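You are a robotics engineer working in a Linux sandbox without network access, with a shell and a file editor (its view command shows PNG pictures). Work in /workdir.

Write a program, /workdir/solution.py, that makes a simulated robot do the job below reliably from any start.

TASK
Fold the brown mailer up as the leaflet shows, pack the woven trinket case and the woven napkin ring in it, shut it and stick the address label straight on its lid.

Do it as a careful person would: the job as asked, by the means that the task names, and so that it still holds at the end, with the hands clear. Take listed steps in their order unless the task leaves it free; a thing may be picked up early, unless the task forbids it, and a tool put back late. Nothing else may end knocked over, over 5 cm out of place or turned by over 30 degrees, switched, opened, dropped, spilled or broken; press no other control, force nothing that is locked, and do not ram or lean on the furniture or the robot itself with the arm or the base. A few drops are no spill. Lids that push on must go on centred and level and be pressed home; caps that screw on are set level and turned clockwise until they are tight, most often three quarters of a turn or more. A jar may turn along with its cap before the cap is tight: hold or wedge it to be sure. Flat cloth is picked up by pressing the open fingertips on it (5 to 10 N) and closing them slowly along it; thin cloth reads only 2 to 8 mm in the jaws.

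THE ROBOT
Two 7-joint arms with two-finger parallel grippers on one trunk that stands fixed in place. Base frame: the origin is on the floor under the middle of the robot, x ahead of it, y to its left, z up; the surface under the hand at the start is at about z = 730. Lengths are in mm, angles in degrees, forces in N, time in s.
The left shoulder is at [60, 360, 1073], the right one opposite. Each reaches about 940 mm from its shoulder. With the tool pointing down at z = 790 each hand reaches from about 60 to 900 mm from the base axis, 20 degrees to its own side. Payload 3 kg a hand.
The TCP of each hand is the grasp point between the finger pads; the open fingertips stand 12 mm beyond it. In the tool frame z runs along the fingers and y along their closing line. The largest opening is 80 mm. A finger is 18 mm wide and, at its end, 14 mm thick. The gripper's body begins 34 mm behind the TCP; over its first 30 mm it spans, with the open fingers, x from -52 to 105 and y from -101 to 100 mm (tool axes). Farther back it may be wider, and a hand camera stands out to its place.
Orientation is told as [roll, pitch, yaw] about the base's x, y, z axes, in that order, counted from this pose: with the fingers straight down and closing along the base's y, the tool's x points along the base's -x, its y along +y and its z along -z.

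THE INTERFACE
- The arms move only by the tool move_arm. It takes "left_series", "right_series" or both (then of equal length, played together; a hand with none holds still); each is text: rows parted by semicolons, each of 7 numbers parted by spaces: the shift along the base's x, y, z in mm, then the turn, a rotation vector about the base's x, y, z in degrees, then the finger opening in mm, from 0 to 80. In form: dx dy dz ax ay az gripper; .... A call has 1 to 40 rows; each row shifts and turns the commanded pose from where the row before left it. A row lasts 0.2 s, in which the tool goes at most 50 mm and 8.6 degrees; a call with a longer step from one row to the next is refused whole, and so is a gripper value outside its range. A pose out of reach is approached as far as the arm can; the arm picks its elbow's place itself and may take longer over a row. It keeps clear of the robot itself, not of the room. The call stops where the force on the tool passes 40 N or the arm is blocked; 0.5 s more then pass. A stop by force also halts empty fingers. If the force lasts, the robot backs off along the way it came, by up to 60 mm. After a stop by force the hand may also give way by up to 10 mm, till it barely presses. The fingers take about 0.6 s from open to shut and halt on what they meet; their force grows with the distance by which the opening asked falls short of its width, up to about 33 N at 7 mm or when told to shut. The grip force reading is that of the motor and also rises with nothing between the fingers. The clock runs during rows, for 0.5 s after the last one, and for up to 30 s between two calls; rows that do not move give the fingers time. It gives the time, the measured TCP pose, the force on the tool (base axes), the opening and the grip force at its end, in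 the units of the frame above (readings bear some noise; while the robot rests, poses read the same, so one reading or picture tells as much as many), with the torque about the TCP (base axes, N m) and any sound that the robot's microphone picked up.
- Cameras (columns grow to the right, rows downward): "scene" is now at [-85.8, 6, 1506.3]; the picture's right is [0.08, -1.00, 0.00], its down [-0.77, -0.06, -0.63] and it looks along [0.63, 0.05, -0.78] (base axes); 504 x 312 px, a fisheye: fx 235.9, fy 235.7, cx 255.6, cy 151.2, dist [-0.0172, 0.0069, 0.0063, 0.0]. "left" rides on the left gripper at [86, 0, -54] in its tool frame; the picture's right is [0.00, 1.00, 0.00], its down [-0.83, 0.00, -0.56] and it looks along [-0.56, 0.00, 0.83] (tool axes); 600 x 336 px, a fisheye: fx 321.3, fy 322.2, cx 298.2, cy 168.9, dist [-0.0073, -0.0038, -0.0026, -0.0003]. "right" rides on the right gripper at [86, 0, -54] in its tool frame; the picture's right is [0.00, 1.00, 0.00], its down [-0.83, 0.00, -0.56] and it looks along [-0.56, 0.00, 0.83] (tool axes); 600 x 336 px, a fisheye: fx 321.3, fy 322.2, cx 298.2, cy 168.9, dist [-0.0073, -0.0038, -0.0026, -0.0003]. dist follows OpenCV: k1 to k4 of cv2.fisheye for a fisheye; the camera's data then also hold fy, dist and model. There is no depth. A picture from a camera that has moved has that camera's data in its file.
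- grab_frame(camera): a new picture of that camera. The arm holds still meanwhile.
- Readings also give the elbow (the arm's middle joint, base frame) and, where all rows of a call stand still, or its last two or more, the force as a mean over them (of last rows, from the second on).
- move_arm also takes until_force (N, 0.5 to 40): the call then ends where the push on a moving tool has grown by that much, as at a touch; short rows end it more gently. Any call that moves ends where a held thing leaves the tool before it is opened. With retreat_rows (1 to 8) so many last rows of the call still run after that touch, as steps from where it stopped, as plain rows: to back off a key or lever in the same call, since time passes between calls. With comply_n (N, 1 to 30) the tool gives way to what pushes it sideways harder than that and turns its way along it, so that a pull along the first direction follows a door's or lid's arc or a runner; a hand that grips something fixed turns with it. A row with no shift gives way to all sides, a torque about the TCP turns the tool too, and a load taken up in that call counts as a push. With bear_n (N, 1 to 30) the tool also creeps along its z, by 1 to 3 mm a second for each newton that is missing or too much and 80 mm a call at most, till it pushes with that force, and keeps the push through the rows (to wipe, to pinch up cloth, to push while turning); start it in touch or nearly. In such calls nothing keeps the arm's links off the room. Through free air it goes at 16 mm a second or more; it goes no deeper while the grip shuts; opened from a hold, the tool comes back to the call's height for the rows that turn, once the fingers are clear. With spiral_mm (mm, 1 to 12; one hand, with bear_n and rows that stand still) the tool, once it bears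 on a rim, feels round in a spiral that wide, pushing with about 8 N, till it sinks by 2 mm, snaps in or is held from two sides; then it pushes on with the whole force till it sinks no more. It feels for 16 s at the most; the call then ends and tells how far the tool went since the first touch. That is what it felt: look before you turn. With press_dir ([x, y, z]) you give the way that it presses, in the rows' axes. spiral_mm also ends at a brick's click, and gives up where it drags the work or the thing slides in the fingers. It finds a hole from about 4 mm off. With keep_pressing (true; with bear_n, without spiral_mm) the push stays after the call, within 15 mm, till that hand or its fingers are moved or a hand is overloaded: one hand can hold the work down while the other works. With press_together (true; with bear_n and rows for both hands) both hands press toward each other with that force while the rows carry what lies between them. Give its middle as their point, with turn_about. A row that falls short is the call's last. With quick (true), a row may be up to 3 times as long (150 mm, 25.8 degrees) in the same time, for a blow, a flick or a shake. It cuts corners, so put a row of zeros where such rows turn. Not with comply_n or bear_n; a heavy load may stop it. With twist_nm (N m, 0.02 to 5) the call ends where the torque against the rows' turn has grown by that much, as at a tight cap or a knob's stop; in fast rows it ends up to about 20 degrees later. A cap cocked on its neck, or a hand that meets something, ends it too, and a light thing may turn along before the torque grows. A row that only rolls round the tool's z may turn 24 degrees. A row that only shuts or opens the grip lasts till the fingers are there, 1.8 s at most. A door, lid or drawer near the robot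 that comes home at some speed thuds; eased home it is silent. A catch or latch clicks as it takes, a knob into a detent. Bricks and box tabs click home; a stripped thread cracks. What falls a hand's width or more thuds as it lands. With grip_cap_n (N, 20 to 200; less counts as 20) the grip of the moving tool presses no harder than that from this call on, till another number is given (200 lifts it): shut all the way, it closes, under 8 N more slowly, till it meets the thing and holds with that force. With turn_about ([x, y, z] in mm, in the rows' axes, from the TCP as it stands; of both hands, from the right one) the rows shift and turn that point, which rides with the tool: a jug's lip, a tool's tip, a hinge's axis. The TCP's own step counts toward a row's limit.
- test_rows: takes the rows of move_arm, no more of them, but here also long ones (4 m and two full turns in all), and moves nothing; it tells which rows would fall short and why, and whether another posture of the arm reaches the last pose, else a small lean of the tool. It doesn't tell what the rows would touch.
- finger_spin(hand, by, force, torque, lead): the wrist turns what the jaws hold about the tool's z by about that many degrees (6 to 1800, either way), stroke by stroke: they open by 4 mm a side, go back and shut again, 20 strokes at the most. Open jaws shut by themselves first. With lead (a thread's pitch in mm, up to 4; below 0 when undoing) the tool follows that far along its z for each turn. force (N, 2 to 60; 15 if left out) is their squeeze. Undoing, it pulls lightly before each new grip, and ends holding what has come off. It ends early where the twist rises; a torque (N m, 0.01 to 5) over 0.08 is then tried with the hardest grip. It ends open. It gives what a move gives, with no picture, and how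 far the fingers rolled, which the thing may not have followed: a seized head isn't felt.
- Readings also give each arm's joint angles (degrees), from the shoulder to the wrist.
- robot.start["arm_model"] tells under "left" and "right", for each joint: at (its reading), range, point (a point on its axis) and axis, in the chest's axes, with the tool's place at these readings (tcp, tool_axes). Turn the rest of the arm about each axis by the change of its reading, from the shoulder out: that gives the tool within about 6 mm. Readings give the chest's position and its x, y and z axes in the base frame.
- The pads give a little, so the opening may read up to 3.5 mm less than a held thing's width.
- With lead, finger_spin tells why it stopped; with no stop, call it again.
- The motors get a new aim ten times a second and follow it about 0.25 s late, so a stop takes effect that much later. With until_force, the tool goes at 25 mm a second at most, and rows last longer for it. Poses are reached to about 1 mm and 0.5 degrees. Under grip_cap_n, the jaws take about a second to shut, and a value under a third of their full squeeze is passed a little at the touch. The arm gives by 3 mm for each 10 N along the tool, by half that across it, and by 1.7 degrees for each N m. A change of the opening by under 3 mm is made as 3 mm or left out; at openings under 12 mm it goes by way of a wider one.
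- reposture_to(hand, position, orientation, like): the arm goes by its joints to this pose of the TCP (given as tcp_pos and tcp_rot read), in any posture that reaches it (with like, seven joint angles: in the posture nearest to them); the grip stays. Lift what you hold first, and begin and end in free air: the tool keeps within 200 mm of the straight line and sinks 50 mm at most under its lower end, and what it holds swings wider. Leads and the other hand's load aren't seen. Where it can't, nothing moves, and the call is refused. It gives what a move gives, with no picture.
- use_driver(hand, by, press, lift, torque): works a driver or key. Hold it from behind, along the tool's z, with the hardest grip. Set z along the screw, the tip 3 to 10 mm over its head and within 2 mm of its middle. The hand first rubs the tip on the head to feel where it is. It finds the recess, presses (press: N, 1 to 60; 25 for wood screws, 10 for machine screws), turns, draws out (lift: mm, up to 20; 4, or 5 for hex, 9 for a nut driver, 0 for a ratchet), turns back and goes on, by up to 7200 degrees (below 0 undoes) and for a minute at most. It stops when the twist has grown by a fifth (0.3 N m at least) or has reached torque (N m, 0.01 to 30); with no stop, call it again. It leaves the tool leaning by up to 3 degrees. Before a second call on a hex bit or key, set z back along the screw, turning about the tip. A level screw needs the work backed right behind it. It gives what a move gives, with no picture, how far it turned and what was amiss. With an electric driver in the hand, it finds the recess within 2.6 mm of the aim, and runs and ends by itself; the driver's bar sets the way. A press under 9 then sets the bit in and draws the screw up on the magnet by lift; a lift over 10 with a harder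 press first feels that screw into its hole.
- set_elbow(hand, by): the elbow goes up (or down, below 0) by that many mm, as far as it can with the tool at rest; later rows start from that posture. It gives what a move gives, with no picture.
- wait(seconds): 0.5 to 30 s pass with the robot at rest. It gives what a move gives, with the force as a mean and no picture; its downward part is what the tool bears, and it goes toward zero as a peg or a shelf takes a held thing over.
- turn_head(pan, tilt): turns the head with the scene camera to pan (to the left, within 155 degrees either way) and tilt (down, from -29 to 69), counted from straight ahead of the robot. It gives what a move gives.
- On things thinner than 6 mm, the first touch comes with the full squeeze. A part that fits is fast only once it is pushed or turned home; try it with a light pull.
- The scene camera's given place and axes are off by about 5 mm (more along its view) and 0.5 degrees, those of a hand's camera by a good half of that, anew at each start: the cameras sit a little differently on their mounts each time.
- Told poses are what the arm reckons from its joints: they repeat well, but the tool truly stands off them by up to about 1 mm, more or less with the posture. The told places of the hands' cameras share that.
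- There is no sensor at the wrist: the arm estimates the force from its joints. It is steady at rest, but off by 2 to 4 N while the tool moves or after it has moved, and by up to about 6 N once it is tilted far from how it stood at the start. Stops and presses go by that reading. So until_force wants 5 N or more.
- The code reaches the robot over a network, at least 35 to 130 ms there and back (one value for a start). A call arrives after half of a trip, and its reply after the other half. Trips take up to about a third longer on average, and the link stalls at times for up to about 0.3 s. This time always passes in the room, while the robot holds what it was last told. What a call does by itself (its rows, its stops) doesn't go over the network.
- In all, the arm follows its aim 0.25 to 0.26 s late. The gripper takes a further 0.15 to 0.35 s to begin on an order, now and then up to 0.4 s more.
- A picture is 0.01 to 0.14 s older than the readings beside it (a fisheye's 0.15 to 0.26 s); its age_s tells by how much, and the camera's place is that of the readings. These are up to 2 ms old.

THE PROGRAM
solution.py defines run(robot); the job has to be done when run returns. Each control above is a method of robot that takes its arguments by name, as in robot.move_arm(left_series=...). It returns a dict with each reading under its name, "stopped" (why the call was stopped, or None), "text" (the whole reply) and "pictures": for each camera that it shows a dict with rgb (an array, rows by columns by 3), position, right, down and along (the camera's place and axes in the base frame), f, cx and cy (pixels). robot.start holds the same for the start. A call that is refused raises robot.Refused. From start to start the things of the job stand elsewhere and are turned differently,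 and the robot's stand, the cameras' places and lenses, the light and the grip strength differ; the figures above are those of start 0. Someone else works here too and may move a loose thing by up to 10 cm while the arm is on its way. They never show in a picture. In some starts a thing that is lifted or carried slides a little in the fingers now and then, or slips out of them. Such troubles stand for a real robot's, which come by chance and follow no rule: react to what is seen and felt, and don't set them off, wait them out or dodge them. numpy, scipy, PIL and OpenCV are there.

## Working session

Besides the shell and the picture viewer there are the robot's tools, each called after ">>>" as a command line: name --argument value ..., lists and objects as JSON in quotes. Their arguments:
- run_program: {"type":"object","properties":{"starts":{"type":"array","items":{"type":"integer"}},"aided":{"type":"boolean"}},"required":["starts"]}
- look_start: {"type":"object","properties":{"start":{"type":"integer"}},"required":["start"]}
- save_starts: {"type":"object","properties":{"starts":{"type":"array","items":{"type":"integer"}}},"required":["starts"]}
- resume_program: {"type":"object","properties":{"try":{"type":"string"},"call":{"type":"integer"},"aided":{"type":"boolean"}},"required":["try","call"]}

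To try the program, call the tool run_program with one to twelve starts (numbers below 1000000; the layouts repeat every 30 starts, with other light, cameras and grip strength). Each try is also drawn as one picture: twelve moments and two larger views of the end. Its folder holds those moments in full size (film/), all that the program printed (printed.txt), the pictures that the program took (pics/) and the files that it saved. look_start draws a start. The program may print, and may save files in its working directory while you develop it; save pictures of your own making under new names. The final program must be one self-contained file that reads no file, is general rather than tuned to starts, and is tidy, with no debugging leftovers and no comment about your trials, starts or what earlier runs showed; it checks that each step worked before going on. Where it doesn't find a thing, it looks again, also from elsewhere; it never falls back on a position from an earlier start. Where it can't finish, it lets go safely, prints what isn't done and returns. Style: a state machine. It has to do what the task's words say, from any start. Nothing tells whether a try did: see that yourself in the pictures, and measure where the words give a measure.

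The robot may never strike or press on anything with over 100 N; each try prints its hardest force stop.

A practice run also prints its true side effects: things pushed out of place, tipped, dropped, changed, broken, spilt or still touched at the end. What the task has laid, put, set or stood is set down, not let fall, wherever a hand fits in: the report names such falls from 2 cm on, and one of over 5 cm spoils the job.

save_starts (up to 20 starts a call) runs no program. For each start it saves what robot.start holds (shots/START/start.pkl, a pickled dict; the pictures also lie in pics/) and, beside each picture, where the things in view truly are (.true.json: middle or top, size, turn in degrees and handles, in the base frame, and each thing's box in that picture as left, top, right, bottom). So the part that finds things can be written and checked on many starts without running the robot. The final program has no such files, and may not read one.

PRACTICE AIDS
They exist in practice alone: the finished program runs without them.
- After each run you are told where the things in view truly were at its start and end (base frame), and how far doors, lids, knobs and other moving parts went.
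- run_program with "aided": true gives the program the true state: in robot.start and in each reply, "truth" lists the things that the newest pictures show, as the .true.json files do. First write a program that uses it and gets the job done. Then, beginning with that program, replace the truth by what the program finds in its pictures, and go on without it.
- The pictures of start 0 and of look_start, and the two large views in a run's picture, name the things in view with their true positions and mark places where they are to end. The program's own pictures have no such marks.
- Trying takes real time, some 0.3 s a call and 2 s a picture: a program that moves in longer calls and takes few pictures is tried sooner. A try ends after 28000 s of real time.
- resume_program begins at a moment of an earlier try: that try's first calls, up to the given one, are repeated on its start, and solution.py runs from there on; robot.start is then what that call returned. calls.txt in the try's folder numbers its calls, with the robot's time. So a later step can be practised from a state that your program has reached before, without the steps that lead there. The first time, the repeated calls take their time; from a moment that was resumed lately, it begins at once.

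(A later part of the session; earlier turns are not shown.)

```bash
cd /workdir; diff fin_096/p4.py fin/p4.py; diff fin_096/p5.py fin/p5.py; diff fin_096/p6.py fin/p6.py; cat fin/p6.py
```

```text
10c10
< LABEL_SPOT = vec(25, 3.7)
---
> LABEL_SPOT = vec(25, 0.7)
30c30
<                            hand_points([presser_pose(90, 88), presser_pose(36, 58)])])
---
>                            hand_points([presser_pose(90, 88), presser_pose(33, 58)])])
133a134,142
> 
>     def creasing_place(self, brink):
>         """A little farther off if the left wrist would flip as it lowers the floor at the brink."""
>         def cost(shift):
>             frame = brink.moved(0, shift)
>             return (20 * shortfall(self.clearance(frame.to_base(OUTLINE)), 15)
>                     + cramp(frame, 385) + 0.3 * shift)
> 
>         return brink.moved(0, min((0, 20, 40), key=cost))
346,348c346,349
<         if nearer > 0 and not arms.reaches(-1, crease_walls(143)):
<             arms.frame = self.mailer = self.mailer.moved(0, -nearer)
<             arms.go(-1, standing, step=15)
---
>         too_far = nearer > 0 and not arms.reaches(-1, crease_walls(143))
>         place = self.mailer.moved(0, -nearer) if too_far else self.table.creasing_place(self.mailer)
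>         arms.frame = self.mailer = place
>         arms.go(-1, standing, step=15)
628,629c629,630
<         arms.go(-1, presser_pose(90, 88), presser_pose(36, 68))
<         arms.go(-1, presser_pose(36, 60), step=4)
---
>         arms.go(-1, presser_pose(90, 88), presser_pose(33, 68))
>         arms.go(-1, presser_pose(33, 60), step=4)

# ---------------------------------------------------------------- the job

SKIM = 1.2                  # fingertips this high over the table meet the edge of the card
CARRIER = -1                # the left hand carries the things
GRIP_W = 10.0               # the fingertips' height over the foot of a thing in them
WRIST_OUT = -15.0           # this roll keeps the holder's wrist out of the other hand's way
PACK_V = -8.0
IN_MAILER = vec(85, 50)
TRAY_PLAY = 20, 10          # so far off its place, in mm and degrees, the tray is left be
SHUT_FIT = 0.62             # a lid that gapes leaves fewer of the box's edges in place
ONE_WALL, TWO_WALLS = (1.5, 4.5), (7.5, 11.5)       # what the shut jaws read
WING_AND_LID, ONE_LABEL = (4.2, 8.0), (0.15, 1.5)
EAR_SPOTS = grid((120, 126, 132), (-56, 62), (30, 38, 46))
BESIDE_PARCEL = np.vstack([grid(np.arange(-70, 71, 10), (-66, -78), [50]),
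                           grid((-112, 112), np.arange(-40, 41, 10), [50])])


def check(holds, complaint):
    if not holds:
        raise Trouble(complaint)


def within(value, limits):
    return limits[0] <= value <= limits[1]


def around(place, reach):
    return [np.arange(-reach, reach + 0.5) + middle for middle in place]


class Job:
    """The state machine. Each state is a method that checks its work and names the next."""

    STEPS = {"finding the things": ("survey", "calibrate"),
             "folding the mailer up": ("find_blank", "make_room", "bring_to_brink", "raise_walls",
                                       "right_ears", "left_ears", "left_wall", "right_wall"),
             "packing": ("pack",),
             "shutting the lid": ("fold_lid", "shut_lid", "retake_lid"),
             "sticking the label on": ("take_label", "stick_label")}
    AFTER_TROUBLE = {"make_room": "find_blank", "bring_to_brink": "find_blank",
                     "raise_walls": "find_blank", "shut_lid": "retake_lid"}
    TRIES = 5
    VISITS = 14

    def __init__(self, robot):
        self.arms = Arms(robot)
        self.mounts = {}
        self.table = self.mailer = self.brink = self.work = self.shutting = None
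        self.holder = None      # the side of the hand that holds the front wall
        self.carried = None
        self.swing = 0

    def run(self, state="survey"):
        visits, failures = Counter(), Counter()
        while state and visits[state] < self.VISITS:
            visits[state] += 1
            try:
                state = getattr(self, state)()
            except Trouble as trouble:
                print(f"{state}: {trouble}")
                failures[state] += 1
                if failures[state] >= self.TRIES:
                    break
                self.withdraw(*(side for side in HAND if side != self.holder))
                state = self.AFTER_TROUBLE.get(state, state)
        self.withdraw(*HAND)
        with contextlib.suppress(Trouble):
            self.arms.rest(*HAND)
        undone = list(itertools.dropwhile(lambda step: state not in self.STEPS[step], self.STEPS))
        print("Not done: " + ", ".join(undone) if undone else "The mailer is packed and labelled.")

    def withdraw(self, *sides):
        """Set down what is carried, ease the jaws open, rise and take an easy posture."""
        arms = self.arms
        for side in sides:
            with contextlib.suppress(Trouble):
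                if self.carried and side == CARRIER:
                    self.carried = None
                    arms.feel_down(side, GRIP_W - 5)
                if arms.gap(side) > 1:
                    arms.go(side, Pose(gap=min(80, arms.gap(side) + 15)))
                arms.rise(side)
                arms.untwist(side, 10)

    # ------------------------------------------------------------ looking

    def look(self, *cameras):
        self.arms.call("wait", seconds=0.5)
        return [Shot(camera, self.arms.call("grab_frame", camera=camera)["pictures"][camera],
                     self.mounts.get(camera)) for camera in cameras]

    def views(self):
        """Pictures of the whole table, from one place after another."""
        self.arms.rest(*HAND)
        for pan, tilt in ((0, 52), (25, 52), (-25, 52), (0, 35)):
            self.arms.call("turn_head", pan=pan, tilt=tilt)
            yield from self.look("scene")
        yield from self.look(LEFT, RIGHT)

    def seek(self, name, finder, *shots):
        """What a finder makes of the shots at hand or, failing that, of new views."""
        for shot in itertools.chain(shots, self.views()):
            found = finder(shot)
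            if found is not None:
                return found
        raise Trouble(f"the {name} is nowhere to be seen")

    def whole_table(self, cell):
        return (np.arange(self.table.edge - 10, self.table.edge + 520, cell),
                np.arange(-640, 640, cell))

    def seek_mailer(self, shape, *shots):
        def finder(shot):
            frame, quality = fit([shot], shape, search(shot, shape, guesses))
            return frame if quality > GOOD_FIT else None

        if shape is BLANK:
            guesses = [Frame(self.table.edge + 220, y, yaw).moved(0, -50)
                       for y in (-80, 80) for yaw in range(0, 360, 24)]
        else:
            moves = grid((-80, 0, 80), (-60, 60), (-20, 20))
            guesses = [self.mailer.moved(*move) for move in moves]
        self.mailer = self.seek("mailer", finder, *shots)

    def seek_thing(self, thing, *shots):
        self.table.things[thing] = self.seek(
            thing.name, lambda shot: find_thing(shot, thing, *self.whole_table(2.0)), *shots)

    def seek_label(self, *shots):
        self.table.label = self.seek(
            "label", lambda shot: fit_label(shot, *self.whole_table(4.0)), *shots)

    def sight_mailer(self, shape, shots, least=GOOD_FIT):
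        """Find the mailer anew in close shots. Tells whether it was there."""
        frame, quality = fit_together(shots, shape, self.mailer)
        if quality < least:
            guesses = [self.mailer.moved(turn=turn) for turn in (0, -20, 20)]
            frame, quality = fit_together(shots, shape, search(shots[0], shape, guesses))
        if quality >= least:
            self.mailer = frame
        return quality >= least

    def locate(self, shape, goals):
        """Find the mailer from the given poses, again if it has moved far. Gives the shots."""
        for _ in range(3):
            self.arms.frame = expected = self.mailer
            self.arms.travel(goals)
            shots = self.look(*(HAND[side] for side in goals))
            if not self.sight_mailer(shape, shots):
                self.seek_mailer(shape)
            elif self.mailer.near(expected, 30, 12):
                self.arms.frame = self.mailer
                return shots
        raise Trouble("the mailer can't be made out")

    def locate_held(self, side):
        """Find the held mailer by the flap on the free hand's side. Gives the shot."""
        self.arms.frame = self.mailer
        self.arms.untwist(-side, WRIST_OUT, stride=10, joint=FOREARM)
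        for dv in (0, -30):
            self.arms.go(side, sided(side, shifted(OVER_FLAP, 0, dv, 0)))
            shots = self.look(HAND[side])
            frame, quality = fit(shots, RAISED[side], self.mailer, slack=(5, 3, 2))
            if quality >= GOOD_FIT:
                self.arms.frame = self.mailer = frame
                return shots[0]
        raise Trouble("the side flap can't be made out")

    def survey(self):
        scene = next(self.views())
        edge = self.seek("table's edge", lambda shot: front_edge(
            shot, np.arange(195, 560, 2.0), np.arange(-380, 380, 4.0),
            colour_mask(shot.rgb, "brown")), scene)
        self.table = Table(edge, left_end(scene, edge))
        self.seek_mailer(BLANK, scene)
        self.table.leaflet = find_leaflet(scene, edge, self.mailer)
        for thing in THINGS:
            self.seek_thing(thing, scene)
        self.seek_label(scene)
        return "calibrate"

    def calibrate(self):
        """Learn how the hands' cameras sit, from opposite views of the blank."""
        self.arms.frame = ROOM
        u, v, _ = ROOM.to_local(self.mailer.moved(0, 60).origin)
        shots = []
        for way in (1, -1):
            self.arms.travel({side: Pose(vec(u + 160 * side, max(v + 110 * way, 430), 246),
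                                         upright(90 * way), 80) for side in HAND})
            shots += self.look(LEFT, RIGHT)
        fits = [fit(pair, BLANK, self.mailer, calibrate=True) for pair in (shots[::2], shots[1::2])]
        if min(quality for _, quality in fits) < GOOD_FIT:
            self.seek_mailer(BLANK)
            raise Trouble("the blank isn't where it was")
        self.mailer = fits[0][0]
        self.mounts = {shot.camera: shot.mount for shot in shots}
        self.refine_table(shots)
        self.work = self.table.work_place()
        self.brink = self.table.brink_place(self.mailer, self.work)
        self.shutting = self.table.shutting_place(self.work)
        return "make_room"

    def refine_table(self, shots):
        """The hands' cameras see the edge and the label more truly than the head does."""
        table = self.table
        edges = [front_edge(shot, np.arange(-34, 35, 2.0) + table.edge, np.arange(-380, 380, 4.0),
                            shot.silhouette(BLANK, self.mailer)) for shot in shots]
        edges = [edge for edge in edges if edge is not None]
        if edges:
            table.edge = float(np.median(edges))
        label, quality = max((fit([shot], LABEL, table.label, channel=brightness)
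                              for shot in shots), key=lambda found: found[1])
        if quality >= GOOD_LABEL:
            table.label = label

    # ------------------------------------------------------------ carrying

    def pick(self, thing, tray=None):
        """Find a thing from close by, grip it and lift it. Leaves the arms in its frame."""
        arms, table = self.arms, self.table
        for _ in range(3):
            expected = table.things[thing]
            camera = table.grip_camera(thing, tray)
            arms.frame = Frame(*expected, SQUARE)
            arms.travel({CARRIER: grip_pose(thing, (0, 0, 100), camera, thing.opening)})
            place = find_thing(*self.look(HAND[CARRIER]), thing, *around(expected, 130))
            if place is None:
                self.seek_thing(thing)
                continue
            table.things[thing] = place
            if np.linalg.norm(place - expected) < 20:
                break
        else:
            raise Trouble(f"the {thing.name} can't be made out")
        check(not tray or tray.near(table.tray_place(tray, thing), *TRAY_PLAY),
              f"the {thing.name} lies behind the lid")
        arms.frame = Frame(*place, SQUARE)
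        arms.go(CARRIER, *(grip_pose(thing, (0, 0, w), camera) for w in (70, 32)))
        check(arms.feel_down(CARRIER, GRIP_W) is None, f"the fingers met the {thing.name}")
        arms.go(CARRIER, Pose(gap=0))
        check(within(arms.gap(CARRIER), thing.held), f"the jaws missed the {thing.name}")
        self.carried = thing
        self.carry(grip_pose(thing, (0, 0, GRIP_W + 30), camera), step=15)

    def carry(self, *poses, step=30):
        self.arms.go(CARRIER, *poses, step=step)
        self.check_carried()

    def check_carried(self):
        thing = self.carried
        if not within(self.arms.gap(CARRIER), thing.held):
            self.carried = None
            self.table.things[thing] = self.arms.measured(CARRIER).at[:2]
            raise Trouble(f"the {thing.name} slipped out")

    def set_down(self, floor):
        """Lower what is carried till it stands at the given height, and let it go."""
        arms, thing = self.arms, self.carried
        height = arms.feel_down(CARRIER, floor + GRIP_W - 6)
        self.check_carried()
        if height is None or height > floor + GRIP_W + 10:
            arms.shift(CARRIER, 0, 0, 60, step=15)
            raise Trouble(f"the {thing.name} found no footing")
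        self.carried = None
        self.table.things[thing] = arms.frame.to_base(arms.point(CARRIER, thing_part(thing)))[:2]
        inward = shifted(arms.aimed(CARRIER), 3 * np.sign(thing.grip), 0, 0)
        arms.go(CARRIER, inward._replace(gap=max(13, arms.gap(CARRIER) + 7)))
        arms.let_up(CARRIER, 0, 0, 24)
        arms.shift(CARRIER, 0, 0, 60)

    def find_blank(self):
        """See anew where the blank and the things about it are."""
        scene = next(self.views())
        self.seek_mailer(BLANK, scene)
        for thing in THINGS:
            self.seek_thing(thing, scene)
        return "make_room"

    def make_room(self):
        """Move the things that lie where the blank or the hands will pass."""
        table = self.table
        busy = table.busy(self.mailer, self.brink, self.work)
        for thing in table.in_the_way(busy):
            parking = Frame(*table.parking_place(thing, busy), SQUARE)
            self.pick(thing)
            self.arms.frame = parking
            self.carry(grip_pose(thing, (0, 0, GRIP_W + 30)))
            self.carry(grip_pose(thing, (0, 0, GRIP_W + 14)))
            self.set_down(0)
        return "bring_to_brink"

    # ------------------------------------------------------------ folding

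    def bring_to_brink(self):
        """Slide the blank, caged between the fingers, till it stands out over the edge."""
        arms = self.arms
        frames, holds = self.table.stroke(self.mailer, self.brink)
        print("   holds", holds, len(frames))  # DEV

        def cage(*stations):
< truncated lines 335-352 >
...brink) else "make_room"

    def raise_walls(self):
        """Pin the back wall, lift the front edge till the floor stands, and crease both."""
        arms = self.arms
        arms.frame = expected = self.mailer
        roll = np.interp(self.mailer.x, (306, 318), (12, 18))
        over_edge = pose((LIFT_U, -70, 90), lift_pose(0, LIFT_REACH, roll).axes, 80)
        arms.travel({-1: sided(-1, over_edge)}, 162, twist=20)
        arms.travel({1: pin_pose(90)}, 162, twist=20)
        check(self.sight_mailer(BLANK, self.look(LEFT, RIGHT)), "the blank can't be made out")
        if not self.mailer.near(expected, 6, 3):
            return "make_room"
        arms.frame = self.mailer
        arms.move({-1: Leg([sided(-1, lift_pose(0, 169, roll))], 25), 1: Leg([pin_pose(8)], 25)})
        check(arms.go(1, pin_pose(-5), until_force=6), "the back wall wasn't felt")
        arms.bear(1, 18, 1.2, keep_pressing=True)
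        touched = arms.go(-1, sided(-1, lift_pose(0, 153, roll)), step=3, until_force=5)
        ahead = arms.point(-1, (0, 0, 0))[1] - lift_pose(0, LIFT_REACH, roll).at[1]
        check(touched and abs(ahead) < 4.5, "the front edge wasn't felt")
        arms.frame = self.mailer = self.mailer.moved(0, ahead / 2)
        arms.play(-1, stand_floor_up(roll))
        check(within(arms.gap(-1), ONE_WALL), "the front wall isn't in the jaws")
        self.holder = -1
        arms.let_up(1, 0, 15, 20)
        arms.go(1, shifted(pin_pose(150), 60, 40, 0), ASIDE)
        standing, nearer = arms.aimed(-1), self.mailer.x - max(FAR, self.table.edge - 25)
        too_far = nearer > 0 and not arms.reaches(-1, crease_walls(143))
        place = self.mailer.moved(0, -nearer) if too_far else self.table.creasing_place(self.mailer)
        arms.frame = self.mailer = place
        arms.go(-1, standing, step=15)
        bend = next((bend for bend in (143, 137, 131) if arms.reaches(-1, crease_walls(bend))), 125)
        print("   bend", bend)  # DEV
        arms.play(-1, crease_walls(bend))
        held = sided(-1, hold_pose(LIFT_U, 42.5))
        arms.go(-1, held, step=3)
        arms.frame = self.mailer = self.work
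        arms.go(-1, held, step=15)
        arms.untwist(-1, WRIST_OUT, stride=10, joint=FOREARM)
        arms.go(-1, sided(-1, hold_pose(LIFT_U, 39)))
        check(within(arms.gap(-1), ONE_WALL), "the front wall slipped out")
        return "right_ears"

    def hold_front_wall(self, side, depth=39, gap=40, tip=4):
        """Let a hand take the front wall and bear lightly on it; the other lets go."""
        arms = self.arms
        if self.holder != side:
            arms.go(side, sided(side, hold_pose(150, 160, gap)))
            arms.untwist(side, 20)
            arms.make_way(side, take_front_wall(depth, gap, tip))
            arms.play(side, take_front_wall(depth, gap, tip))
            check(within(arms.gap(side), ONE_WALL), "the front wall isn't in the jaws")
            arms.shift(side, 0, 0, -2.5)
            self.let_go()
            self.holder = side

    def let_go(self):
        if self.holder:
            self.arms.go(self.holder, Pose(gap=40))
            self.arms.shift(self.holder, 12 * self.holder, 0, 70)
            self.holder = None

    def fold_ears(self, side):
        """The holder bears hard meanwhile, or the mailer would turn in its jaws."""
        arms = self.arms
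        self.hold_front_wall(-side)
        self.locate_held(side)
        *folding, leaving = fold_back_ear()
        arms.limber(side, fold_back_ear() + fold_front_ear())
        dip = np.clip(GIVE * (18 - arms.reading(-side, "wrist_force")[2]), 0.5, 4.5)
        arms.shift(-side, 0, 0, -dip)
        try:
            arms.play(side, folding)
            stayed = within(arms.gap(-side), ONE_WALL)
            print("   holder", arms.gap(-side), arms.reading(-side, "wrist_force"), arms.reading(-side, "torque"))  # DEV
            arms.play(side, [leaving, *fold_front_ear()])
        finally:
            arms.shift(-side, 0, 0, dip)
        check(stayed, "the mailer gave way")
        standing_out = brown_share(self.locate_held(side), EAR_SPOTS * (side, 1, 1),
                                   RAISED[side], self.mailer)
        check(standing_out < 0.3, "an ear still stands out")

    def right_ears(self):
        self.fold_ears(1)
        return "left_ears"

    def left_ears(self):
        self.fold_ears(-1)
        self.arms.play(-1, straighten_back_wall())
        return "left_wall"

    def wedge_under_flap(self, side):
        """The holder tips the mailer so that the other hand gets its fingertips under the flap."""
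        arms, held = self.arms, self.arms.aimed(-side)
        pivot = -side * SIDE_HINGE * U
        turns = [rot(V, -side * angle) for angle in np.linspace(0, 9, 7)]
        tipped = [Pose(pivot + turn @ (held.at - pivot), turn @ held.axes) for turn in turns]
        arms.go(side, sided(side, wedge_pose(250, 90)))
        arms.move({-side: Leg(tipped[1:]), side: Leg([sided(side, wedge_pose(230, 12))], 15)})
        arms.go(side, sided(side, wedge_pose(203, 12)), step=8)
        arms.go(-side, *tipped[-2::-1])

    def lock_wall(self, side):
        """Clamp the double wall and press it down till its tabs click into the floor.

        Only a light squeeze both holds the tabs over their slots and lets them slide in;
        one more push with that squeeze after the click seats them.
        """
        arms = self.arms
        clicks = arms.clicks
        arms.play(side, [Leg([clamp_pose(19, 0, 86)] * 5)])
        for lean in (0, 8, 0, 8, 0, 11, 0, 11, 0):
            arms.play(side, ease_inner_wall(arms.gap(side), lean))
            if arms.gap(side) < TWO_WALLS[1]:
                break
        check(within(arms.gap(side), TWO_WALLS), "the inner wall isn't folded in")
        for gap in (7.5, 7, 8, 6.5, 7.5, 8.5) * 2:
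            arms.play(side, [Leg([clamp_pose(20, 18)] * 3 + [clamp_pose(16, 18)])])
            arms.bear(side, 20, 1.2)
            arms.bear(side, 5, 1.2)
            arms.move({side: dwell(1.4, gap)})
            for _ in range(4):
                if arms.clicks == clicks:
                    arms.bear(side, 29, 1.6)
            seated = arms.clicks > clicks
            arms.bear(side, 29, 1.6)
            arms.bear(side, 28, 2.4, gap=13)
            arms.go(side, Pose(gap=18))
            arms.let_up(side, 0, 0, 12)
            if seated:
                break
        arms.go(side, Pose(gap=30))
        arms.shift(side, 0, 0, 70)
        return arms.clicks > clicks

    def fold_side_wall(self, side):
        arms = self.arms
        self.hold_front_wall(-side)
        self.locate_held(side)
        arms.limber(side, raise_flap() + roll_flap_over())
        self.wedge_under_flap(side)
        arms.play(side, raise_flap() + roll_flap_over())
        check(self.lock_wall(side), "the side wall's tabs didn't click")

    def left_wall(self):
        self.fold_side_wall(-1)
        return "right_wall"

    def right_wall(self):
        self.fold_side_wall(1)
        self.let_go()
        self.arms.rest(1)
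        return "pack"

    # ------------------------------------------------------------ packing and shutting

    def pack(self):
        """Look into the mailer and put in the first thing that isn't there."""
        arms = self.arms
        shot, = self.locate(TRAY, {CARRIER: OVER_TRAY})
        missing = [thing for thing in THINGS if not self.lies_in_mailer(thing, shot)]
        place = self.table.tray_place(self.mailer, missing[0]) if missing else self.shutting
        if not self.mailer.near(place, *TRAY_PLAY):
            self.slide_tray(place)
            return "pack"
        if not missing:
            return "fold_lid"
        thing = missing[0]
        self.pick(thing, self.mailer)
        arms.frame = self.mailer
        over_spot = grip_pose(thing, (thing.spot, -25, 80))
        self.carry(*approach_tray(thing, arms.aimed(CARRIER)), over_spot)
        expected = self.mailer
        check(self.sight_mailer(TRAY, self.look(HAND[CARRIER]))
              and self.mailer.near(expected, 110, 30), "the mailer isn't where it was")
        arms.frame = self.mailer
        self.carry(*(grip_pose(thing, (thing.spot, PACK_V, w)) for w in (80, 45)), step=15)
        self.set_down(CARD)
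        return "pack"

    def slide_tray(self, place):
        arms = self.arms
        self.hold_front_wall(-1, depth=46, gap=20, tip=0)
        try:
            arms.shift(-1, 0, 0, 3)
            held = arms.aimed(-1)
            arms.frame = self.mailer = place
            arms.go(-1, held, step=12)
        finally:
            self.let_go()

    def lies_in_mailer(self, thing, shot):
        place = find_thing(shot, thing, *around(self.mailer.origin[:2], 110), base=CARD)
        return place is not None and (abs(self.mailer.to_local((*place, 0))[:2]) < IN_MAILER).all()

    def follow_tray(self):
        """The right hand watches from aside how the mailer slides; it tells u only roughly."""
        frame, quality = fit(self.look(RIGHT), TRAY, self.mailer, slack=(5, 8, 2))
        du, dv, turn = self.mailer.offset(frame)
        if quality >= GOOD_FIT:
            self.arms.frame = self.mailer = self.mailer.moved(du - np.clip(du, -8, 8), dv, turn)

    def fold_lid(self):
        """Fold the wings and the tuck flap in, and swing the lid half way down."""
        arms = self.arms
        arms.frame = self.mailer
        arms.travel({1: ASIDE}, twist=-5)
        self.hold_front_wall(-1, depth=46, gap=20, tip=0)
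        arms.play(1, fold_wing())
        check(within(arms.gap(1), WING_AND_LID), "the right wing isn't in the jaws")
        arms.shift(1, 0, 0, -2)
        self.let_go()
        arms.shift(-1, -110, 0, 70)
        arms.limber(-1, fold_wing() + leave_wing() + fold_tuck(), swing_lid(4, 55) + tuck_lid_in())
        arms.play(-1, fold_wing())
        check(within(arms.gap(-1), WING_AND_LID), "the left wing isn't in the jaws")
        arms.play(-1, leave_wing() + fold_tuck())
        arms.play(1, leave_wing() + square_wing() + [Leg([ASIDE])])
        self.follow_tray()
        arms.play(-1, wedge_upright_lid())
        for first, last in ((4, 13), (13, 22), (22, 32), (32, 43), (43, 55)):
            self.follow_tray()
            arms.play(-1, swing_lid(first, last))
        return "shut_lid"

    def shut_lid(self):
        arms = self.arms
        self.follow_tray()
        arms.play(-1, tuck_lid_in() + leave_lid())
        arms.travel({-1: OVER_PARCEL})
        shots = self.look(LEFT)
        check(self.sight_mailer(PARCEL, shots, SHUT_FIT)
              and brown_share(*shots, BESIDE_PARCEL, PARCEL, self.mailer) < 0.15,
              "the lid doesn't lie shut")
        return "take_label"

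    def retake_lid(self):
        self.arms.frame = self.mailer
        self.arms.travel({-1: sided(-1, ASIDE), 1: ASIDE})
        self.sight_mailer(TRAY, self.look(LEFT, RIGHT), least=0.4)
        self.arms.frame = self.mailer
        self.arms.play(-1, wedge_leaning_lid() + swing_lid(40, 55))
        return "shut_lid"

    # ------------------------------------------------------------ labelling

    def pose_for_label(self):
        """Put the right arm in a posture from which it can peel the label. Gives that motion."""
        arms, ways = self.arms, []
        for roll, swing, seed in itertools.product((48, 42, 36), (0, -20, 20), PEELING_POSTURES):
            legs = peel_label(roll, swing)
            angles, room = arms.joints_for(1, legs[0].poses[-1], seed)
            merit = min(room, 12) + roll - abs(swing) / 10 - seed[UPPER_ARM] / 15
            ways.append((merit, swing, legs, angles))
        for _, self.swing, legs, angles in sorted(ways, key=lambda way: -way[0])[:8]:
            first = legs[0].poses[0]
            print("   way", _, self.swing, angles)  # DEV
            with contextlib.suppress(Trouble):
                arms.reposture(1, first, arms.joints_for(1, first, angles)[0])
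                if arms.reaches(1, legs):
                    return legs
        raise Trouble("the label is out of reach")

    def take_label(self):
        arms, table = self.arms, self.table
        if within(arms.gap(1), ONE_LABEL):
            return "stick_label"
        arms.frame = self.mailer
        arms.travel({-1: sided(-1, ASIDE)})
        for _ in range(3):
            arms.frame = expected = table.label
            arms.travel({1: OVER_LABEL})
            label = fit_label(*self.look(RIGHT), *around(expected.origin[:2], 170))
            if label is None:
                self.seek_label()
                continue
            table.label = label
            if label.near(expected, 25, 12):
                break
        else:
            raise Trouble("the label can't be made out")
        arms.frame = table.label
        *coming, closing, peeling, lifting = self.pose_for_label()
        arms.play(1, coming)
        with contextlib.suppress(Trouble):      # the label may go taut as the jaws shut
            arms.play(1, [closing])
        arms.play(1, [peeling, lifting])
        check(within(arms.gap(1), ONE_LABEL), "the label isn't in the jaws")
        return "stick_label"

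    def bring_label(self, goal):
        """Change to a posture for laying it. Where the joints find no way, start from nearer."""
        arms = self.arms
        start = arms.aimed(1).at
        for share in (0, 0.3, 0.6, 1):
            with contextlib.suppress(Trouble):
                arms.go(1, Pose(start + share * (goal.at - start) + (30 + 40 * share) * W))
            with contextlib.suppress(Trouble):
                return arms.reposture(1, goal, arms.joints_for(1, goal, LAYING_POSTURE)[0])
        return arms.go(1, goal)

    def stick_label(self):
        """Lay the label's far end on the lid, hold it there, let the near end go and dab it on."""
        arms = self.arms
        self.locate(PARCEL, {-1: OVER_PARCEL})
        waiting = shifted(presser_pose(110, 170), -145, 0, 0)
        arms.travel({-1: waiting}, 200)
        self.bring_label(shifted(label_pose(40, self.swing), 0, 0, 90))
        arms.play(1, lay_label(self.swing))
        arms.go(-1, presser_pose(90, 88), presser_pose(33, 68))
        arms.go(-1, presser_pose(33, 60), step=4)
        arms.bear(-1, 8, 1, keep_pressing=True)
        arms.play(1, release_label(self.swing))
        arms.let_up(-1, 0, 4, 16)
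        arms.go(-1, presser_pose(60, 110), waiting)
        arms.shift(1, 170, 30, 80)
        for dabbing in dab_label():
            arms.go(-1, *dabbing[:2])
            arms.go(-1, *dabbing[2:], until_force=12)
        arms.shift(-1, 0, 0, 20, step=8)
        shots = self.locate(PARCEL, {-1: OVER_PARCEL})
        spot = self.mailer.moved(*LABEL_SPOT)
        label, quality = fit(shots, STUCK_LABEL, spot, channel=brightness)
        if quality < GOOD_FIT or not label.near(spot, 20, 10):
            print("stick_label: the label isn't seen on its spot")
            return "take_label"
        return None


def run(robot):
    Job(robot).run()
```

```bash
cd /workdir; cat fin/p5.py fin/p3.py
```

```text
# ---------------------------------------------------------------- planning

MIDDLE = 35.0               # v of the point about which the blank sweeps the least room
NEAREST = 320.0             # the arms work on the front wall well from this x of the floor on
FAR = 415.0                 # beyond this x the arm may not reach to swing the floor over
HAND_BODY = np.vstack([grid((-25, 25), np.linspace(-101, 101, 9), (-34, -95)),
                       grid((-52, 62, 105), (-22, 22), (-50, -95))])


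def hand_points(poses):
    """Points on the outside of a hand in each of the poses."""
    def points(gap):
        return np.vstack([HAND_BODY, grid((-9, 9), (-gap / 2 - 16, gap / 2 + 16), [TIP])])

    return np.vstack([at + points(gap) @ axes.T for at, axes, gap in poses])


def swept(legs):
    """Points that either hand passes through in a motion."""
    poses = [each for leg in legs for each in leg.poses]
    points = hand_points(in_rows(poses[0], Leg(poses, 30, 15)))
    return np.vstack([points, points * (-1, 1, 1)])


OUTLINE = np.vstack([BLANK.points[::7], grid((-165, 165), (-85, 85), [0])])
FLAPS = np.vstack([grid(np.linspace(-213, 213, 18), np.linspace(-55, 55, 5), (0, 60)),
                   grid(np.linspace(-140, 140, 12), (80, 110, 140), (0, 60))])
SHUTTING_ROOM = np.vstack([*map(swept, (fold_wing(), square_wing(), fold_tuck())),
                           hand_points([presser_pose(90, 88), presser_pose(33, 58)])])
FOLDING_ROOM = np.vstack([
    *map(swept, (fold_back_ear(), fold_front_ear(), straighten_back_wall(), roll_flap_over(),
                 [Leg([wedge_pose(250, 90), wedge_pose(230, 12)]), *raise_flap()])),
    SHUTTING_ROOM])
KEPT_BARE = np.vstack([FLAPS, grid(np.linspace(-130, 130, 12), np.linspace(-130, 310, 19), [0]),
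                       FOLDING_ROOM[FOLDING_ROOM[:, 2] < 34]])


def gap_to_block(points, low, high):
    return np.maximum(low - points, points - high).max(-1).min()


def shortfall(have, want):
    return max(0.0, want - have)


def cramp(mailer, reach):
    """How much nearer than reach to its shoulder the left hand holds the front wall."""
    held = mailer.to_base(FRONT_HINGE - LIFT_U * U)
    return shortfall(np.linalg.norm(held[:2] - SHOULDER), reach)


def glide(start, goal):
    """Frames that take the blank from start to goal, turning it about its middle."""
    first, last = (frame.moved(0, MIDDLE).origin[:2] for frame in (start, goal))
    turn = wrap(goal.yaw - start.yaw)
    count = math.ceil(max(np.linalg.norm(last - first), abs(turn) * 2.9, 1) / 12)
    return [Frame(*first + (last - first) * share, start.yaw + turn * share).moved(0, -MIDDLE)
            for share in np.linspace(0, 1, count + 1)[1:]]


def passed(frames, points=OUTLINE):
    return np.vstack([frame.to_base(points) for frame in frames])


class Table:
    """What stands where on the table, and where there is room."""

    def __init__(self, edge, left):
        self.edge, self.left = edge, left
        self.leaflet = None
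        self.label = None
        self.things = {}

    def clearance(self, points):
        """How far points keep from the feeder, the leaning leaflet and the robot's stand."""
        x, y, z = points.T
        foot, middle = self.leaflet or (self.edge + 400, y)
        leaflet = 0.8 * (foot + np.minimum(0.73 * (z - TABLE), 170) - x)
        return min(gap_to_block(self.label.to_local(points), *FEEDER),
                   np.maximum(leaflet, abs(y - middle) - 230).min(),
                   np.maximum(x - 175, z - TABLE - 20).min())

    def in_the_way(self, points, margin=8):
        return [thing for thing, place in self.things.items()
                if np.linalg.norm(points[:, :2] - place, axis=1).min() < thing.radius + margin]

    def busy(self, mailer, brink, work):
        """Points that the blank or the hands will pass over."""
        return np.vstack([passed([mailer, *self.way(mailer, brink.moved(0, 40))]),
                          passed(self.way(mailer, brink)),
                          passed([brink, *glide(brink, work)], FLAPS), work.to_base(KEPT_BARE)])

    def at_brink(self, mailer, brink):
        overhang = self.edge - mailer.to_base((-LIFT_U, FRONT_EDGE, 0))[0]
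        return 9 <= overhang <= 45 and mailer.x >= NEAREST - 10 and mailer.near(brink, 20, 6)

    def places(self):
        spots = grid(np.arange(max(self.edge + 110, 420), 620, 15), np.arange(-30, 271, 15))
        return [Frame(x, y, SQUARE) for x, y in spots]

    def work_place(self):
        """Where the hands have room to fold the mailer."""
        def cost(frame):
            return (20 * shortfall(self.clearance(frame.to_base(FOLDING_ROOM)), 20)
                    + 0.6 * abs(frame.x - 500) + 0.3 * abs(frame.y) + 2 * cramp(frame, 400)
                    + 15 * len(self.in_the_way(frame.to_base(KEPT_BARE))))

        return min(self.places(), key=cost)

    def shutting_place(self, work):
        """Where the left arm swings the lid aslant and far enough off to keep its wrist bent."""
        def cost(frame):
            way = glide(work, frame)
            return (20 * shortfall(self.clearance(frame.to_base(SHUTTING_ROOM)), 20)
                    + 20 * shortfall(self.clearance(passed(way, TRAY.points[::5])), 40)
                    + cramp(frame, 410) + 2 * shortfall(135, frame.y)
                    + (0 if frame is work else 40 + 2.4 * len(way)))

        return min([work, *self.places()], key=cost)

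    def brink_place(self, mailer, work):
        """Where the blank's front edge stands out over the table's, to get a finger under it."""
        def cost(frame):
            points = np.vstack([passed([frame]), passed([frame, *glide(frame, work)], FLAPS)])
            return (20 * shortfall(self.clearance(points), 20)
                    + 0.2 * abs(frame.y - mailer.y) + 0.2 * abs(frame.y - work.y)
                    + (0.2 if self.edge < FAR else 2) * shortfall(frame.y, 60)
                    + cramp(frame, 360) + 30 * len(self.in_the_way(points)))

        x = self.edge - FRONT_EDGE
        x -= np.clip(x - NEAREST, 13, 24)
        return min((Frame(x, y, SQUARE) for y in range(-60, 61, 15)), key=cost)

    def creasing_place(self, brink):
        """A little farther off if the left wrist would flip as it lowers the floor at the brink."""
        def cost(shift):
            frame = brink.moved(0, shift)
            return (20 * shortfall(self.clearance(frame.to_base(OUTLINE)), 15)
                    + cramp(frame, 385) + 0.3 * shift)

        return brink.moved(0, min((0, 20, 40), key=cost))

    def way(self, start, goal):
        """The blank's way to a goal: straight, or by a spot where it has room to turn."""
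        def by(x, y):
            before, after = (Frame(x, y, end.yaw).moved(0, -MIDDLE) for end in (start, goal))
            return glide(start, before) + glide(before, after) + glide(after, goal)

        def cost(frames):
            return len(frames) + 3 * shortfall(self.clearance(passed(frames)), wanted)

        wanted = min(15, self.clearance(start.to_base(OUTLINE)))
        spots = grid(np.arange(130, 270, 30) + self.edge, np.arange(-100, 151, 25))
        return min([glide(start, goal), *(by(*spot) for spot in spots)], key=cost)

    def stroke(self, mailer, brink):
        """The blank's next frames toward the brink, and a corner and a stance for each hand.

        Two fingers in the back corners pull it true; turning takes two opposite corners.
        """
        close = mailer.near(brink, 60, 10)
        frames = (glide if close else self.way)(mailer, brink.moved(0, -3))
        nooks = NOOK * [(-1, 1, 1), (1, 1, 1)]
        pushes = [before.to_local(after.to_base(nooks))[:, 1] - NOOK[1]
                  for before, after in zip([mailer] + frames, frames)]
        if np.maximum(pushes, 0).sum(0).max() < 3 and abs(mailer.offset(brink)[2]) < 30:
            cost, holds = self.nook_holds([mailer] + frames, (-1, 1), (1, 1))
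            if cost < 300 or close:
                return frames, holds
        frames = self.way(mailer, brink.moved(0, 40))
        turn = abs(mailer.offset(brink)[2])
        most = 1 + turn / max(1, math.ceil(turn / 48))
        frames = [frame for frame in frames if abs(mailer.offset(frame)[2]) <= most]
        plans = []
        for parts, corner in itertools.product((1, 2, 3), grid((-1, 1), (-1, 1))):
            part = frames[:math.ceil(len(frames) / parts)]
            cost, holds = self.nook_holds([mailer] + part, corner, -corner)
            plans.append((cost + 45 * parts, part, holds))
        return min(plans, key=lambda plan: plan[0])[1:]

    def nook_holds(self, frames, left, right):
        """What it costs to have the hands in two corners, and how they best stand there."""
        frames = frames[:-1:3] + frames[-1:]
        apart = min((frame.to_base(NOOK * (*left, 0)) - frame.to_base(NOOK * (*right, 0)))[1]
                    for frame in frames)
        total, holds = 4 * shortfall(apart, 60), {}
        for side, corner in zip((-1, 1), (left, right)):
            outward = 90 - 90 * side
            stances = grid(outward + side * np.arange(-150, 106, 15), (0, 15, 24))
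            costs = [self.stance_cost(frames, corner, stance, left[1] != right[1])
                     + abs(stance[0] - outward) / 3 for stance in stances]
            total, holds[side] = total + min(costs), (corner, stances[np.argmin(costs)])
        return total, holds

    def stance_cost(self, frames, corner, stance, turning):
        """A hand needs room; in turning, fingers that lie across the corner slip off its ear."""
        poses = [nook_pose(frame, corner, stance, 12, 1) for frame in frames]
        room = self.clearance(ROOM.to_base(hand_points(poses)))
        closing = [ROOM.axes @ poses[0].axes[:, 1] @ frame.axes for frame in frames]
        across = max(-u * v * corner[0] * corner[1] for u, v, _ in closing) if turning else 0
        inward = max((-(ROOM.axes @ upright(stance[0])[:, 0] @ frame.axes)[:2] * corner).max()
                     for frame in frames)
        return (10 * shortfall(room, 22) + 800 * shortfall(0.25, across)
                + stance[1] * (2 + 20 * shortfall(0.35, inward)))

    def tray_place(self, tray, thing):
        """Where the tray must stand so that its lid is not in the wrist's way to a thing."""
        u, v, _ = tray.to_local((*self.things[thing], 0)) - thing.grip * U
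        room = np.interp(v, (60, 100, 180, 220), (175, 220, 220, 175))
        shifts = np.arange(0, u + max(230, room + 25), 10) if -room < u < 40 and v > -60 else []
        places = [tray.moved(shift) for shift in shifts]
        free = [place for place in places if self.clearance(place.to_base(TRAY.points)) > 45]
        return free[-1] if free else tray

    def hand_room(self, thing, place, camera, tray=None):
        """How much room the left hand has to grip a thing, with its camera that way."""
        tips = grip_pose(thing, (0, 0, 10), camera, thing.opening)
        points = Frame(*place, SQUARE).to_base(hand_points([tips]))
        low = points[points[:, 2] < TABLE + 30, :2]
        return min([self.clearance(points)]
                   + [np.linalg.norm(low - at, axis=1).min() - other.radius
                      for other, at in self.things.items() if other != thing]
                   + ([gap_to_block(tray.to_local(points), *TRAY_BLOCK)] if tray else []))

    def grip_camera(self, thing, tray):
        def cost(camera):
            room = self.hand_room(thing, self.things[thing], camera, tray)
            return 10 * shortfall(room, 15) + abs(camera + 90) / 3

        return min(range(-210, -59, 15), key=cost)

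    def parking_place(self, thing, busy):
        """The nearest spot on the table that is well clear of the busy points."""
        def cost(place):
            apart = np.linalg.norm(busy[:, :2] - place, axis=1).min() - thing.radius
            return (20 * shortfall(apart, 25) + 0.2 * np.linalg.norm(place - self.things[thing])
                    + 20 * shortfall(self.hand_room(thing, place, -90), 25))

        return min(grid(np.arange(max(self.edge + 60, 360), 740, 20),
                        np.arange(200, self.left - 69, 20)), key=cost)

# ---------------------------------------------------------------- moving

TIP = 12.3                  # the fingertips lie this far beyond the TCP
LOW_EDGE = vec(-9, 0, TIP)  # the fingertips' edge on the side away from the camera
TOOL_DOWN = np.diag([-1.0, 1.0, -1.0])
GIVE = 0.3                  # the arm gives by so many mm for each N along the tool
HIGH = 240.0                # the TCP passes over everything at this height
UPPER_ARM, FOREARM = 2, 4   # the joints that roll them
WRIST = 5                   # where this joint passes zero, the wrist flips over
SHOULDER = vec(60, 360)     # the left one
EASY_POSTURE = vec(0, 15, 0, 135, 0, 40, 0)

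Pose = namedtuple("Pose", "at axes gap", defaults=(None, None, None))   # None keeps what was
Leg = namedtuple("Leg", "poses step turn", defaults=(45, 8))            # mm and degrees a row


def upright(camera=0, lean=0, toward=0):
    """Tool axes with the fingers down; camera and toward (of the lean) are angles from u."""
    x = vec(cos(camera), sin(camera), 0)
    return rot((-sin(toward), cos(toward), 0), lean) @ np.column_stack([x, np.cross(x, W), -W])


def pose(point, axes, gap=None, part=(0, 0, TIP)):
    """The pose that brings a part of the hand (in tool axes) to a point."""
    return Pose(vec(*point) - axes @ vec(*part), axes, gap)


def shifted(start, *shift):
    return start._replace(at=start.at + shift)


def sided(side, right):
    """A pose of the right hand as it is, or its mirror image for the left hand."""
    flip = vec(side, 1, 1)
    return Pose(None if right.at is None else right.at * flip,
                None if right.axes is None else right.axes * flip[:, None] * (1, side, 1),
                right.gap)


def placed(frame, local):
    """A pose within a frame, told in the base frame."""
    return Pose(None if local.at is None else frame.to_base(local.at),
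                None if local.axes is None else frame.axes @ local.axes, local.gap)


def gaps_early(poses):
    """The fingers follow late, so each pose asks for the next one's opening."""
    return [this._replace(gap=after.gap) for this, after in zip(poses, poses[1:] + poses[-1:])]


def dwell(seconds, gap=None):
    return Leg([Pose(gap=gap)] * round(seconds / 0.2))


def turn_between(axes, other):
    return Rotation.from_matrix(other @ axes.T).as_rotvec(degrees=True)


def in_rows(start, leg):
    """The poses of a leg, filled in so that no step from one to the next is too long."""
    rows = []
    for goal in leg.poses:
        goal = Pose(*(old if new is None else new for old, new in zip(start, goal)))
        shift, turn = goal.at - start.at, turn_between(start.axes, goal.axes)
        steps = max(np.linalg.norm(shift) / leg.step, np.linalg.norm(turn) / leg.turn)
        count = max(1, math.ceil(steps - 1e-6))
        for share in np.arange(1, count + 1) / count:
            turned = Rotation.from_rotvec(turn * share, degrees=True).as_matrix()
            rows.append(Pose(start.at + shift * share, turned @ start.axes, goal.gap))
        start = goal
    return rows


def as_text(start, rows):
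    steps = [(*(row.at - before.at), *turn_between(before.axes, row.axes), row.gap)
             for before, row in zip([start] + rows, rows)]
    return "; ".join(" ".join(f"{value:.3f}" for value in step) for step in steps)


def arm_at(model, angles):
    """The tool's pose in the chest's frame, and each joint's point and axis."""
    turn, shift, joints = np.eye(3), np.zeros(3), []
    for point, axis, change in zip(model["point"], model["axis"], angles - vec(*model["at"])):
        point, axis = turn @ point + shift, turn @ axis
        joints.append((point, axis))
        step = rot(axis, change)
        turn, shift = step @ turn, step @ (shift - point) + point
    return Pose(turn @ model["tcp"] + shift, turn @ np.transpose(model["tool_axes"])), joints


def ease_along(model, goals, angles):
    """How far the joints stay from their ends while they follow poses by the least moves."""
    low, high = np.array(model["range"], float).T
    low[WRIST], ease = -5, np.inf
    for goal in goals:
        for _ in range(2):
            (at, axes, _), joints = arm_at(model, angles)
            rates = [[*np.cross(axis, at - point) / 1000, *axis] for point, axis in joints]
            miss = [*np.degrees(goal.at - at) / 1000, *turn_between(axes, goal.axes)]
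            angles = angles + miss @ np.linalg.pinv(rates)
        ease = min(ease, *(angles - low), *(high - angles))
    return ease


def solve_joints(model, goal, seed, kept):
    """Joint angles for a pose in the chest's frame, and their room to the joints' ends.

    They are sought from seed on; the joint with the index kept stays near its angle there.
    """
    low, high = np.transpose(model["range"])

    def miss(angles):
        (at, axes, _), _ = arm_at(model, angles)
        cramp = 4 * np.exp(-np.minimum(angles - low, high - angles) / 12)
        return [*(at - goal.at), *5 * turn_between(axes, goal.axes),
                (angles[kept] - seed[kept]) / 20, *cramp]

    found = optimize.least_squares(miss, np.clip(seed, low + 1, high - 1), bounds=(low, high),
                                   ftol=1e-3, max_nfev=80)
    room = np.minimum(found.x - low, high - found.x).min()
    return found.x, room - np.linalg.norm(found.fun[:6])


class Arms:
    """Moves the hands through poses that are told in self.frame."""

    def __init__(self, robot):
        self.robot = robot
        self.readings = dict(robot.start)
        self.models = {side: robot.start["arm_model"][HAND[side]] for side in HAND}
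        self.frame = ROOM
        self.clicks = 0
        self.aim = {side: Pose(gap=80) for side in HAND}
        self.resync(*HAND)

    def call(self, control, **arguments):
        try:
            reply = getattr(self.robot, control)(**arguments)
        except self.robot.Refused as refusal:
            raise Trouble(f"{control} was refused: {refusal}") from refusal
        self.readings.update(reply)
        self.clicks += len(re.findall("heard:.*click", reply["text"]))
        return reply

    def reading(self, side, name):
        return np.array(self.readings[f"{HAND[side]}_{name}"], float)

    def gap(self, side):
        return float(self.reading(side, "finger_gap"))

    def measured(self, side):
        turn = Rotation.from_euler("xyz", self.reading(side, "tcp_rot"), degrees=True)
        return Pose(self.reading(side, "tcp_pos"), turn.as_matrix() @ TOOL_DOWN, self.gap(side))

    def resync(self, *sides):
        """Take the measured poses for the commanded ones."""
        for side in sides:
            self.aim[side] = self.measured(side)._replace(gap=self.aim[side].gap)

    def aimed(self, side):
        at, axes, gap = self.aim[side]
        return Pose(self.frame.to_local(at), self.frame.axes.T @ axes, gap)

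    def point(self, side, part=(0, 0, TIP)):
        """Where a part of the hand is measured to be."""
        at, axes, _ = self.measured(side)
        return self.frame.to_local(at + axes @ part)

    def _rows(self, side, leg):
        poses = [placed(self.frame, local) for local in leg.poses]
        return in_rows(self.aim[side], leg._replace(poses=poses))

    def move(self, legs, **options):
        """Play a leg for each side given, together. Tells whether a touch ended it."""
        paths = {side: self._rows(side, leg) for side, leg in legs.items()}
        while any(paths.values()):
            count = min(40, max(map(len, paths.values())))
            series = {}
            for side, path in paths.items():
                path += [(path or [self.aim[side]])[-1]] * (count - len(path))
                series[f"{HAND[side]}_series"] = as_text(self.aim[side], path[:count])
                self.aim[side] = path[count - 1]
            reply = self.call("move_arm", **series, **options)
            stopped = reply["stopped"] or ""
            missed = re.search(r"out of reach.*short by ([\d.]+) mm and ([\d.]+)", reply["text"])
            if stopped or missed:
                self.resync(*paths)
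            if "as was asked" in stopped or ("until_force" in options and "force" in stopped):
                return True
            if "left the tool" in stopped:
                count = int(re.search(r"stopped in row (\d+)", reply["text"]).group(1)) - 1
            elif stopped or (missed and max(map(float, missed.groups())) > 4):
                raise Trouble(stopped or missed.group(0))
            paths = {side: in_rows(self.aim[side], Leg(path[count:], 49, 8.5))
                     for side, path in paths.items()}
        return False

    def go(self, side, *poses, step=45, **options):
        return self.move({side: Leg(poses, step)}, **options)

    def shift(self, side, *shift, step=45):
        self.go(side, shifted(self.aimed(side), *shift), step=step)

    def play(self, side, legs, **options):
        """Play the legs of a motion that is written for the right hand."""
        for leg in legs:
            poses = [sided(side, right) for right in leg.poses]
            self.move({side: leg._replace(poses=poses)}, **options)

    def feel_down(self, side, height, step=4):
        """Lower the fingertips toward a height. Gives theirs if they touch on the way."""
        goal = shifted(self.aimed(side), 0, 0, height - self.point(side)[2])
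        return self.point(side)[2] if self.go(side, goal, step=step, until_force=7) else None

    def skim(self, legs):
        """Play legs just over the table, minding the fingertips' height as they go.

        Ends early where a finger rides up on something. Gives the index of the last poses.
        """
        lifts, count = dict.fromkeys(legs, 0.0), len(legs[1].poses)
        for first in range(0, count, 2):
            parts = {side: leg.poses[first:first + 2] for side, leg in legs.items()}
            touched = self.move({side: Leg([shifted(each, 0, 0, lifts[side]) for each in part], 12)
                                 for side, part in parts.items()}, until_force=15)
            heights = {side: self.point(side, LOW_EDGE)[2] for side in legs}
            print("   skim", vec(*heights.values()), vec(*lifts.values()), touched)  # DEV
            if touched and min(heights.values()) > 0.9:
                raise Trouble("a hand met something")
            if first > 2 and max(heights.values()) > CARD - 0.2:
                break
            for side, part in parts.items():
                lifts[side] += 0.6 * ((part[-1].at + part[-1].axes @ LOW_EDGE)[2] - heights[side])
        return min(first + 1, count - 1)

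    def bear(self, side, force, seconds, gap=None, **options):
        """Press along the fingers. Leave the press by let_up."""
        self.move({side: dwell(seconds, gap)}, bear_n=force, **options)
        self.resync(side)

    def let_up(self, side, *shift):
        self.shift(side, *shift, step=8)
        self.resync(side)

    def _motion(self, side, legs):
        return self._rows(side, Leg([sided(side, right) for leg in legs for right in leg.poses]))

    def reaches(self, side, legs):
        """Whether the arm could play a motion from where it stands."""
        rows = self._motion(side, legs)
        rows = rows[::-math.ceil(len(rows) / 40)][::-1]
        reply = self.call("test_rows", **{f"{HAND[side]}_series": as_text(self.aim[side], rows)})
        return "fall short" not in reply["text"]

    def route(self, side, goal, height=HIGH):
        """Poses up to a height, across and down. The wrist turns by way of its middle."""
        start = self.aimed(side)
        height = max(height, goal.at[2])
        first = vec(*start.at[:2], max(height, start.at[2]))
        last = vec(*goal.at[:2], height)
        middle = self.frame.axes.T @ ROOM.axes @ sided(side, Pose(axes=upright())).axes
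        turns = [turn_between(middle, axes) for axes in (start.axes, goal.axes)]
        across = [Pose(first + (last - first) * share,
                       Rotation.from_rotvec(turns[0] + (turns[1] - turns[0]) * share,
                                            degrees=True).as_matrix() @ middle, goal.gap)
                  for share in (0.5, 1)]
        return [Pose(first), *across, goal]

    def travel(self, goals, height=HIGH, twist=10):
        """Take hands to their goals; two that move together swing apart on the way."""
        routes = {side: self.route(side, goal, height) for side, goal in goals.items()}
        bow = 0 if len(routes) < 2 else (420 - routes[1][1].at[0] + routes[-1][1].at[0]) / 2
        if bow > 60:
            self.move({side: Leg([route.pop(0), shifted(route.pop(0), side * bow, 0, 0)])
                       for side, route in routes.items()})
        self.move({side: Leg(route) for side, route in routes.items()})
        for side in goals:
            self.untwist(side, twist)

    def from_chest(self, goal):
        chest = np.array(self.readings["chest axes"])
        return Pose(chest @ (goal.at - self.readings["chest position"]), chest @ goal.axes)

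    def joints_for(self, side, local, seed, kept=UPPER_ARM):
        goal = self.from_chest(placed(self.frame, local))
        return solve_joints(self.models[side], goal, seed, kept)

    def twisted(self, side, twist, joint=UPPER_ARM):
        """An easy posture for the present pose with a joint at the angle twist, and its room."""
        at, axes, _ = self.aim[side]
        x, y = at[:2] - SHOULDER * (1, -side)
        inward, camera = side * np.degrees(np.arctan2((y, axes[1, 0]), (x, axes[0, 0])))
        seed = EASY_POSTURE + (inward, 0, 0, 0, 0, 0, inward - wrap(camera + 90) - 90)
        seed[[joint, 0 if joint == UPPER_ARM else 6]] += twist, -twist
        return self.joints_for(side, self.aimed(side), seed, joint)

    def reposture(self, side, local, angles):
        at, axes, _ = placed(self.frame, local)
        turn = Rotation.from_matrix(axes @ TOOL_DOWN).as_euler("xyz", degrees=True)
        reply = self.call("reposture_to", hand=HAND[side], position=at.tolist(),
                          orientation=turn.tolist(), like=angles.tolist())
        self.aim[side] = Pose(at, axes, self.aim[side].gap)
        if reply["stopped"]:
            self.resync(side)

    def untwist(self, side, twist, stride=50, joint=UPPER_ARM):
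        """Undo what the joints have drifted, and roll one of them to the angle twist.

        The hand strays on the way, the less the shorter the joints' strides are.
        """
        here = self.aimed(side)
        goal, room = self.twisted(side, twist, joint)
        for size in (stride, stride / 2, stride / 4) if room > 0 else ():
            now = self.reading(side, "joint angles")
            steps = math.ceil((abs(goal - now).max() - 12) / size)
            with contextlib.suppress(Trouble):
                for angles in np.linspace(now, goal, max(steps, 0) + 1)[1:]:
                    self.reposture(side, here, angles)
                return

    def limber(self, side, legs, later=()):
        """In free air, swing the elbow to where the arm plays a motion, and a later one, easily."""
        way = [self.from_chest(row) for row in self._motion(side, [*legs, *later])]

        def merit(twist):
            ease = ease_along(self.models[side], way, self.twisted(side, twist)[0])
            print("   ease", twist, round(ease))  # DEV
            return min(ease, 15) - abs(twist) / 20

        for twist in sorted(range(-45, 61, 15), key=merit, reverse=True):
            self.untwist(side, twist, stride=25)
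            if self.reaches(side, legs):
                return
        self.untwist(side, 0, stride=25)
        self.make_way(side, legs, strides=3)

    def make_way(self, side, legs, strides=8):
        """Roll the wrist that bulges more toward the other outward, till a motion fits in."""
        for _ in range(strides):
            if self.reaches(side, legs):
                break
            arm = max(HAND, key=lambda each: self.reading(each, "joint angles")[FOREARM])
            seed = self.reading(arm, "joint angles") + (0, 0, 0, 0, -10, 0, 10)
            here = self.aimed(arm)
            self.reposture(arm, here, self.joints_for(arm, here, seed, FOREARM)[0])

    def rise(self, side):
        """Straight up to the passing height, or by the joints if one is at its end."""
        here = self.aimed(side)
        goal = shifted(here, 0, 0, max(0, HIGH - here.at[2]))
        if self.reaches(side, [Leg([sided(side, goal)])]):
            self.go(side, goal, step=20)
        else:
            self.reposture(side, goal, self.joints_for(side, goal, self.twisted(side, 0)[0])[0])
        self.resync(side)

    def rest(self, *sides):
        """Take hands out of the way."""
        frame, self.frame = self.frame, ROOM
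        try:
            self.travel({side: sided(side, Pose(vec(440, 520, 290), upright(), 80))
                         for side in sides})
        finally:
            self.frame = frame
```

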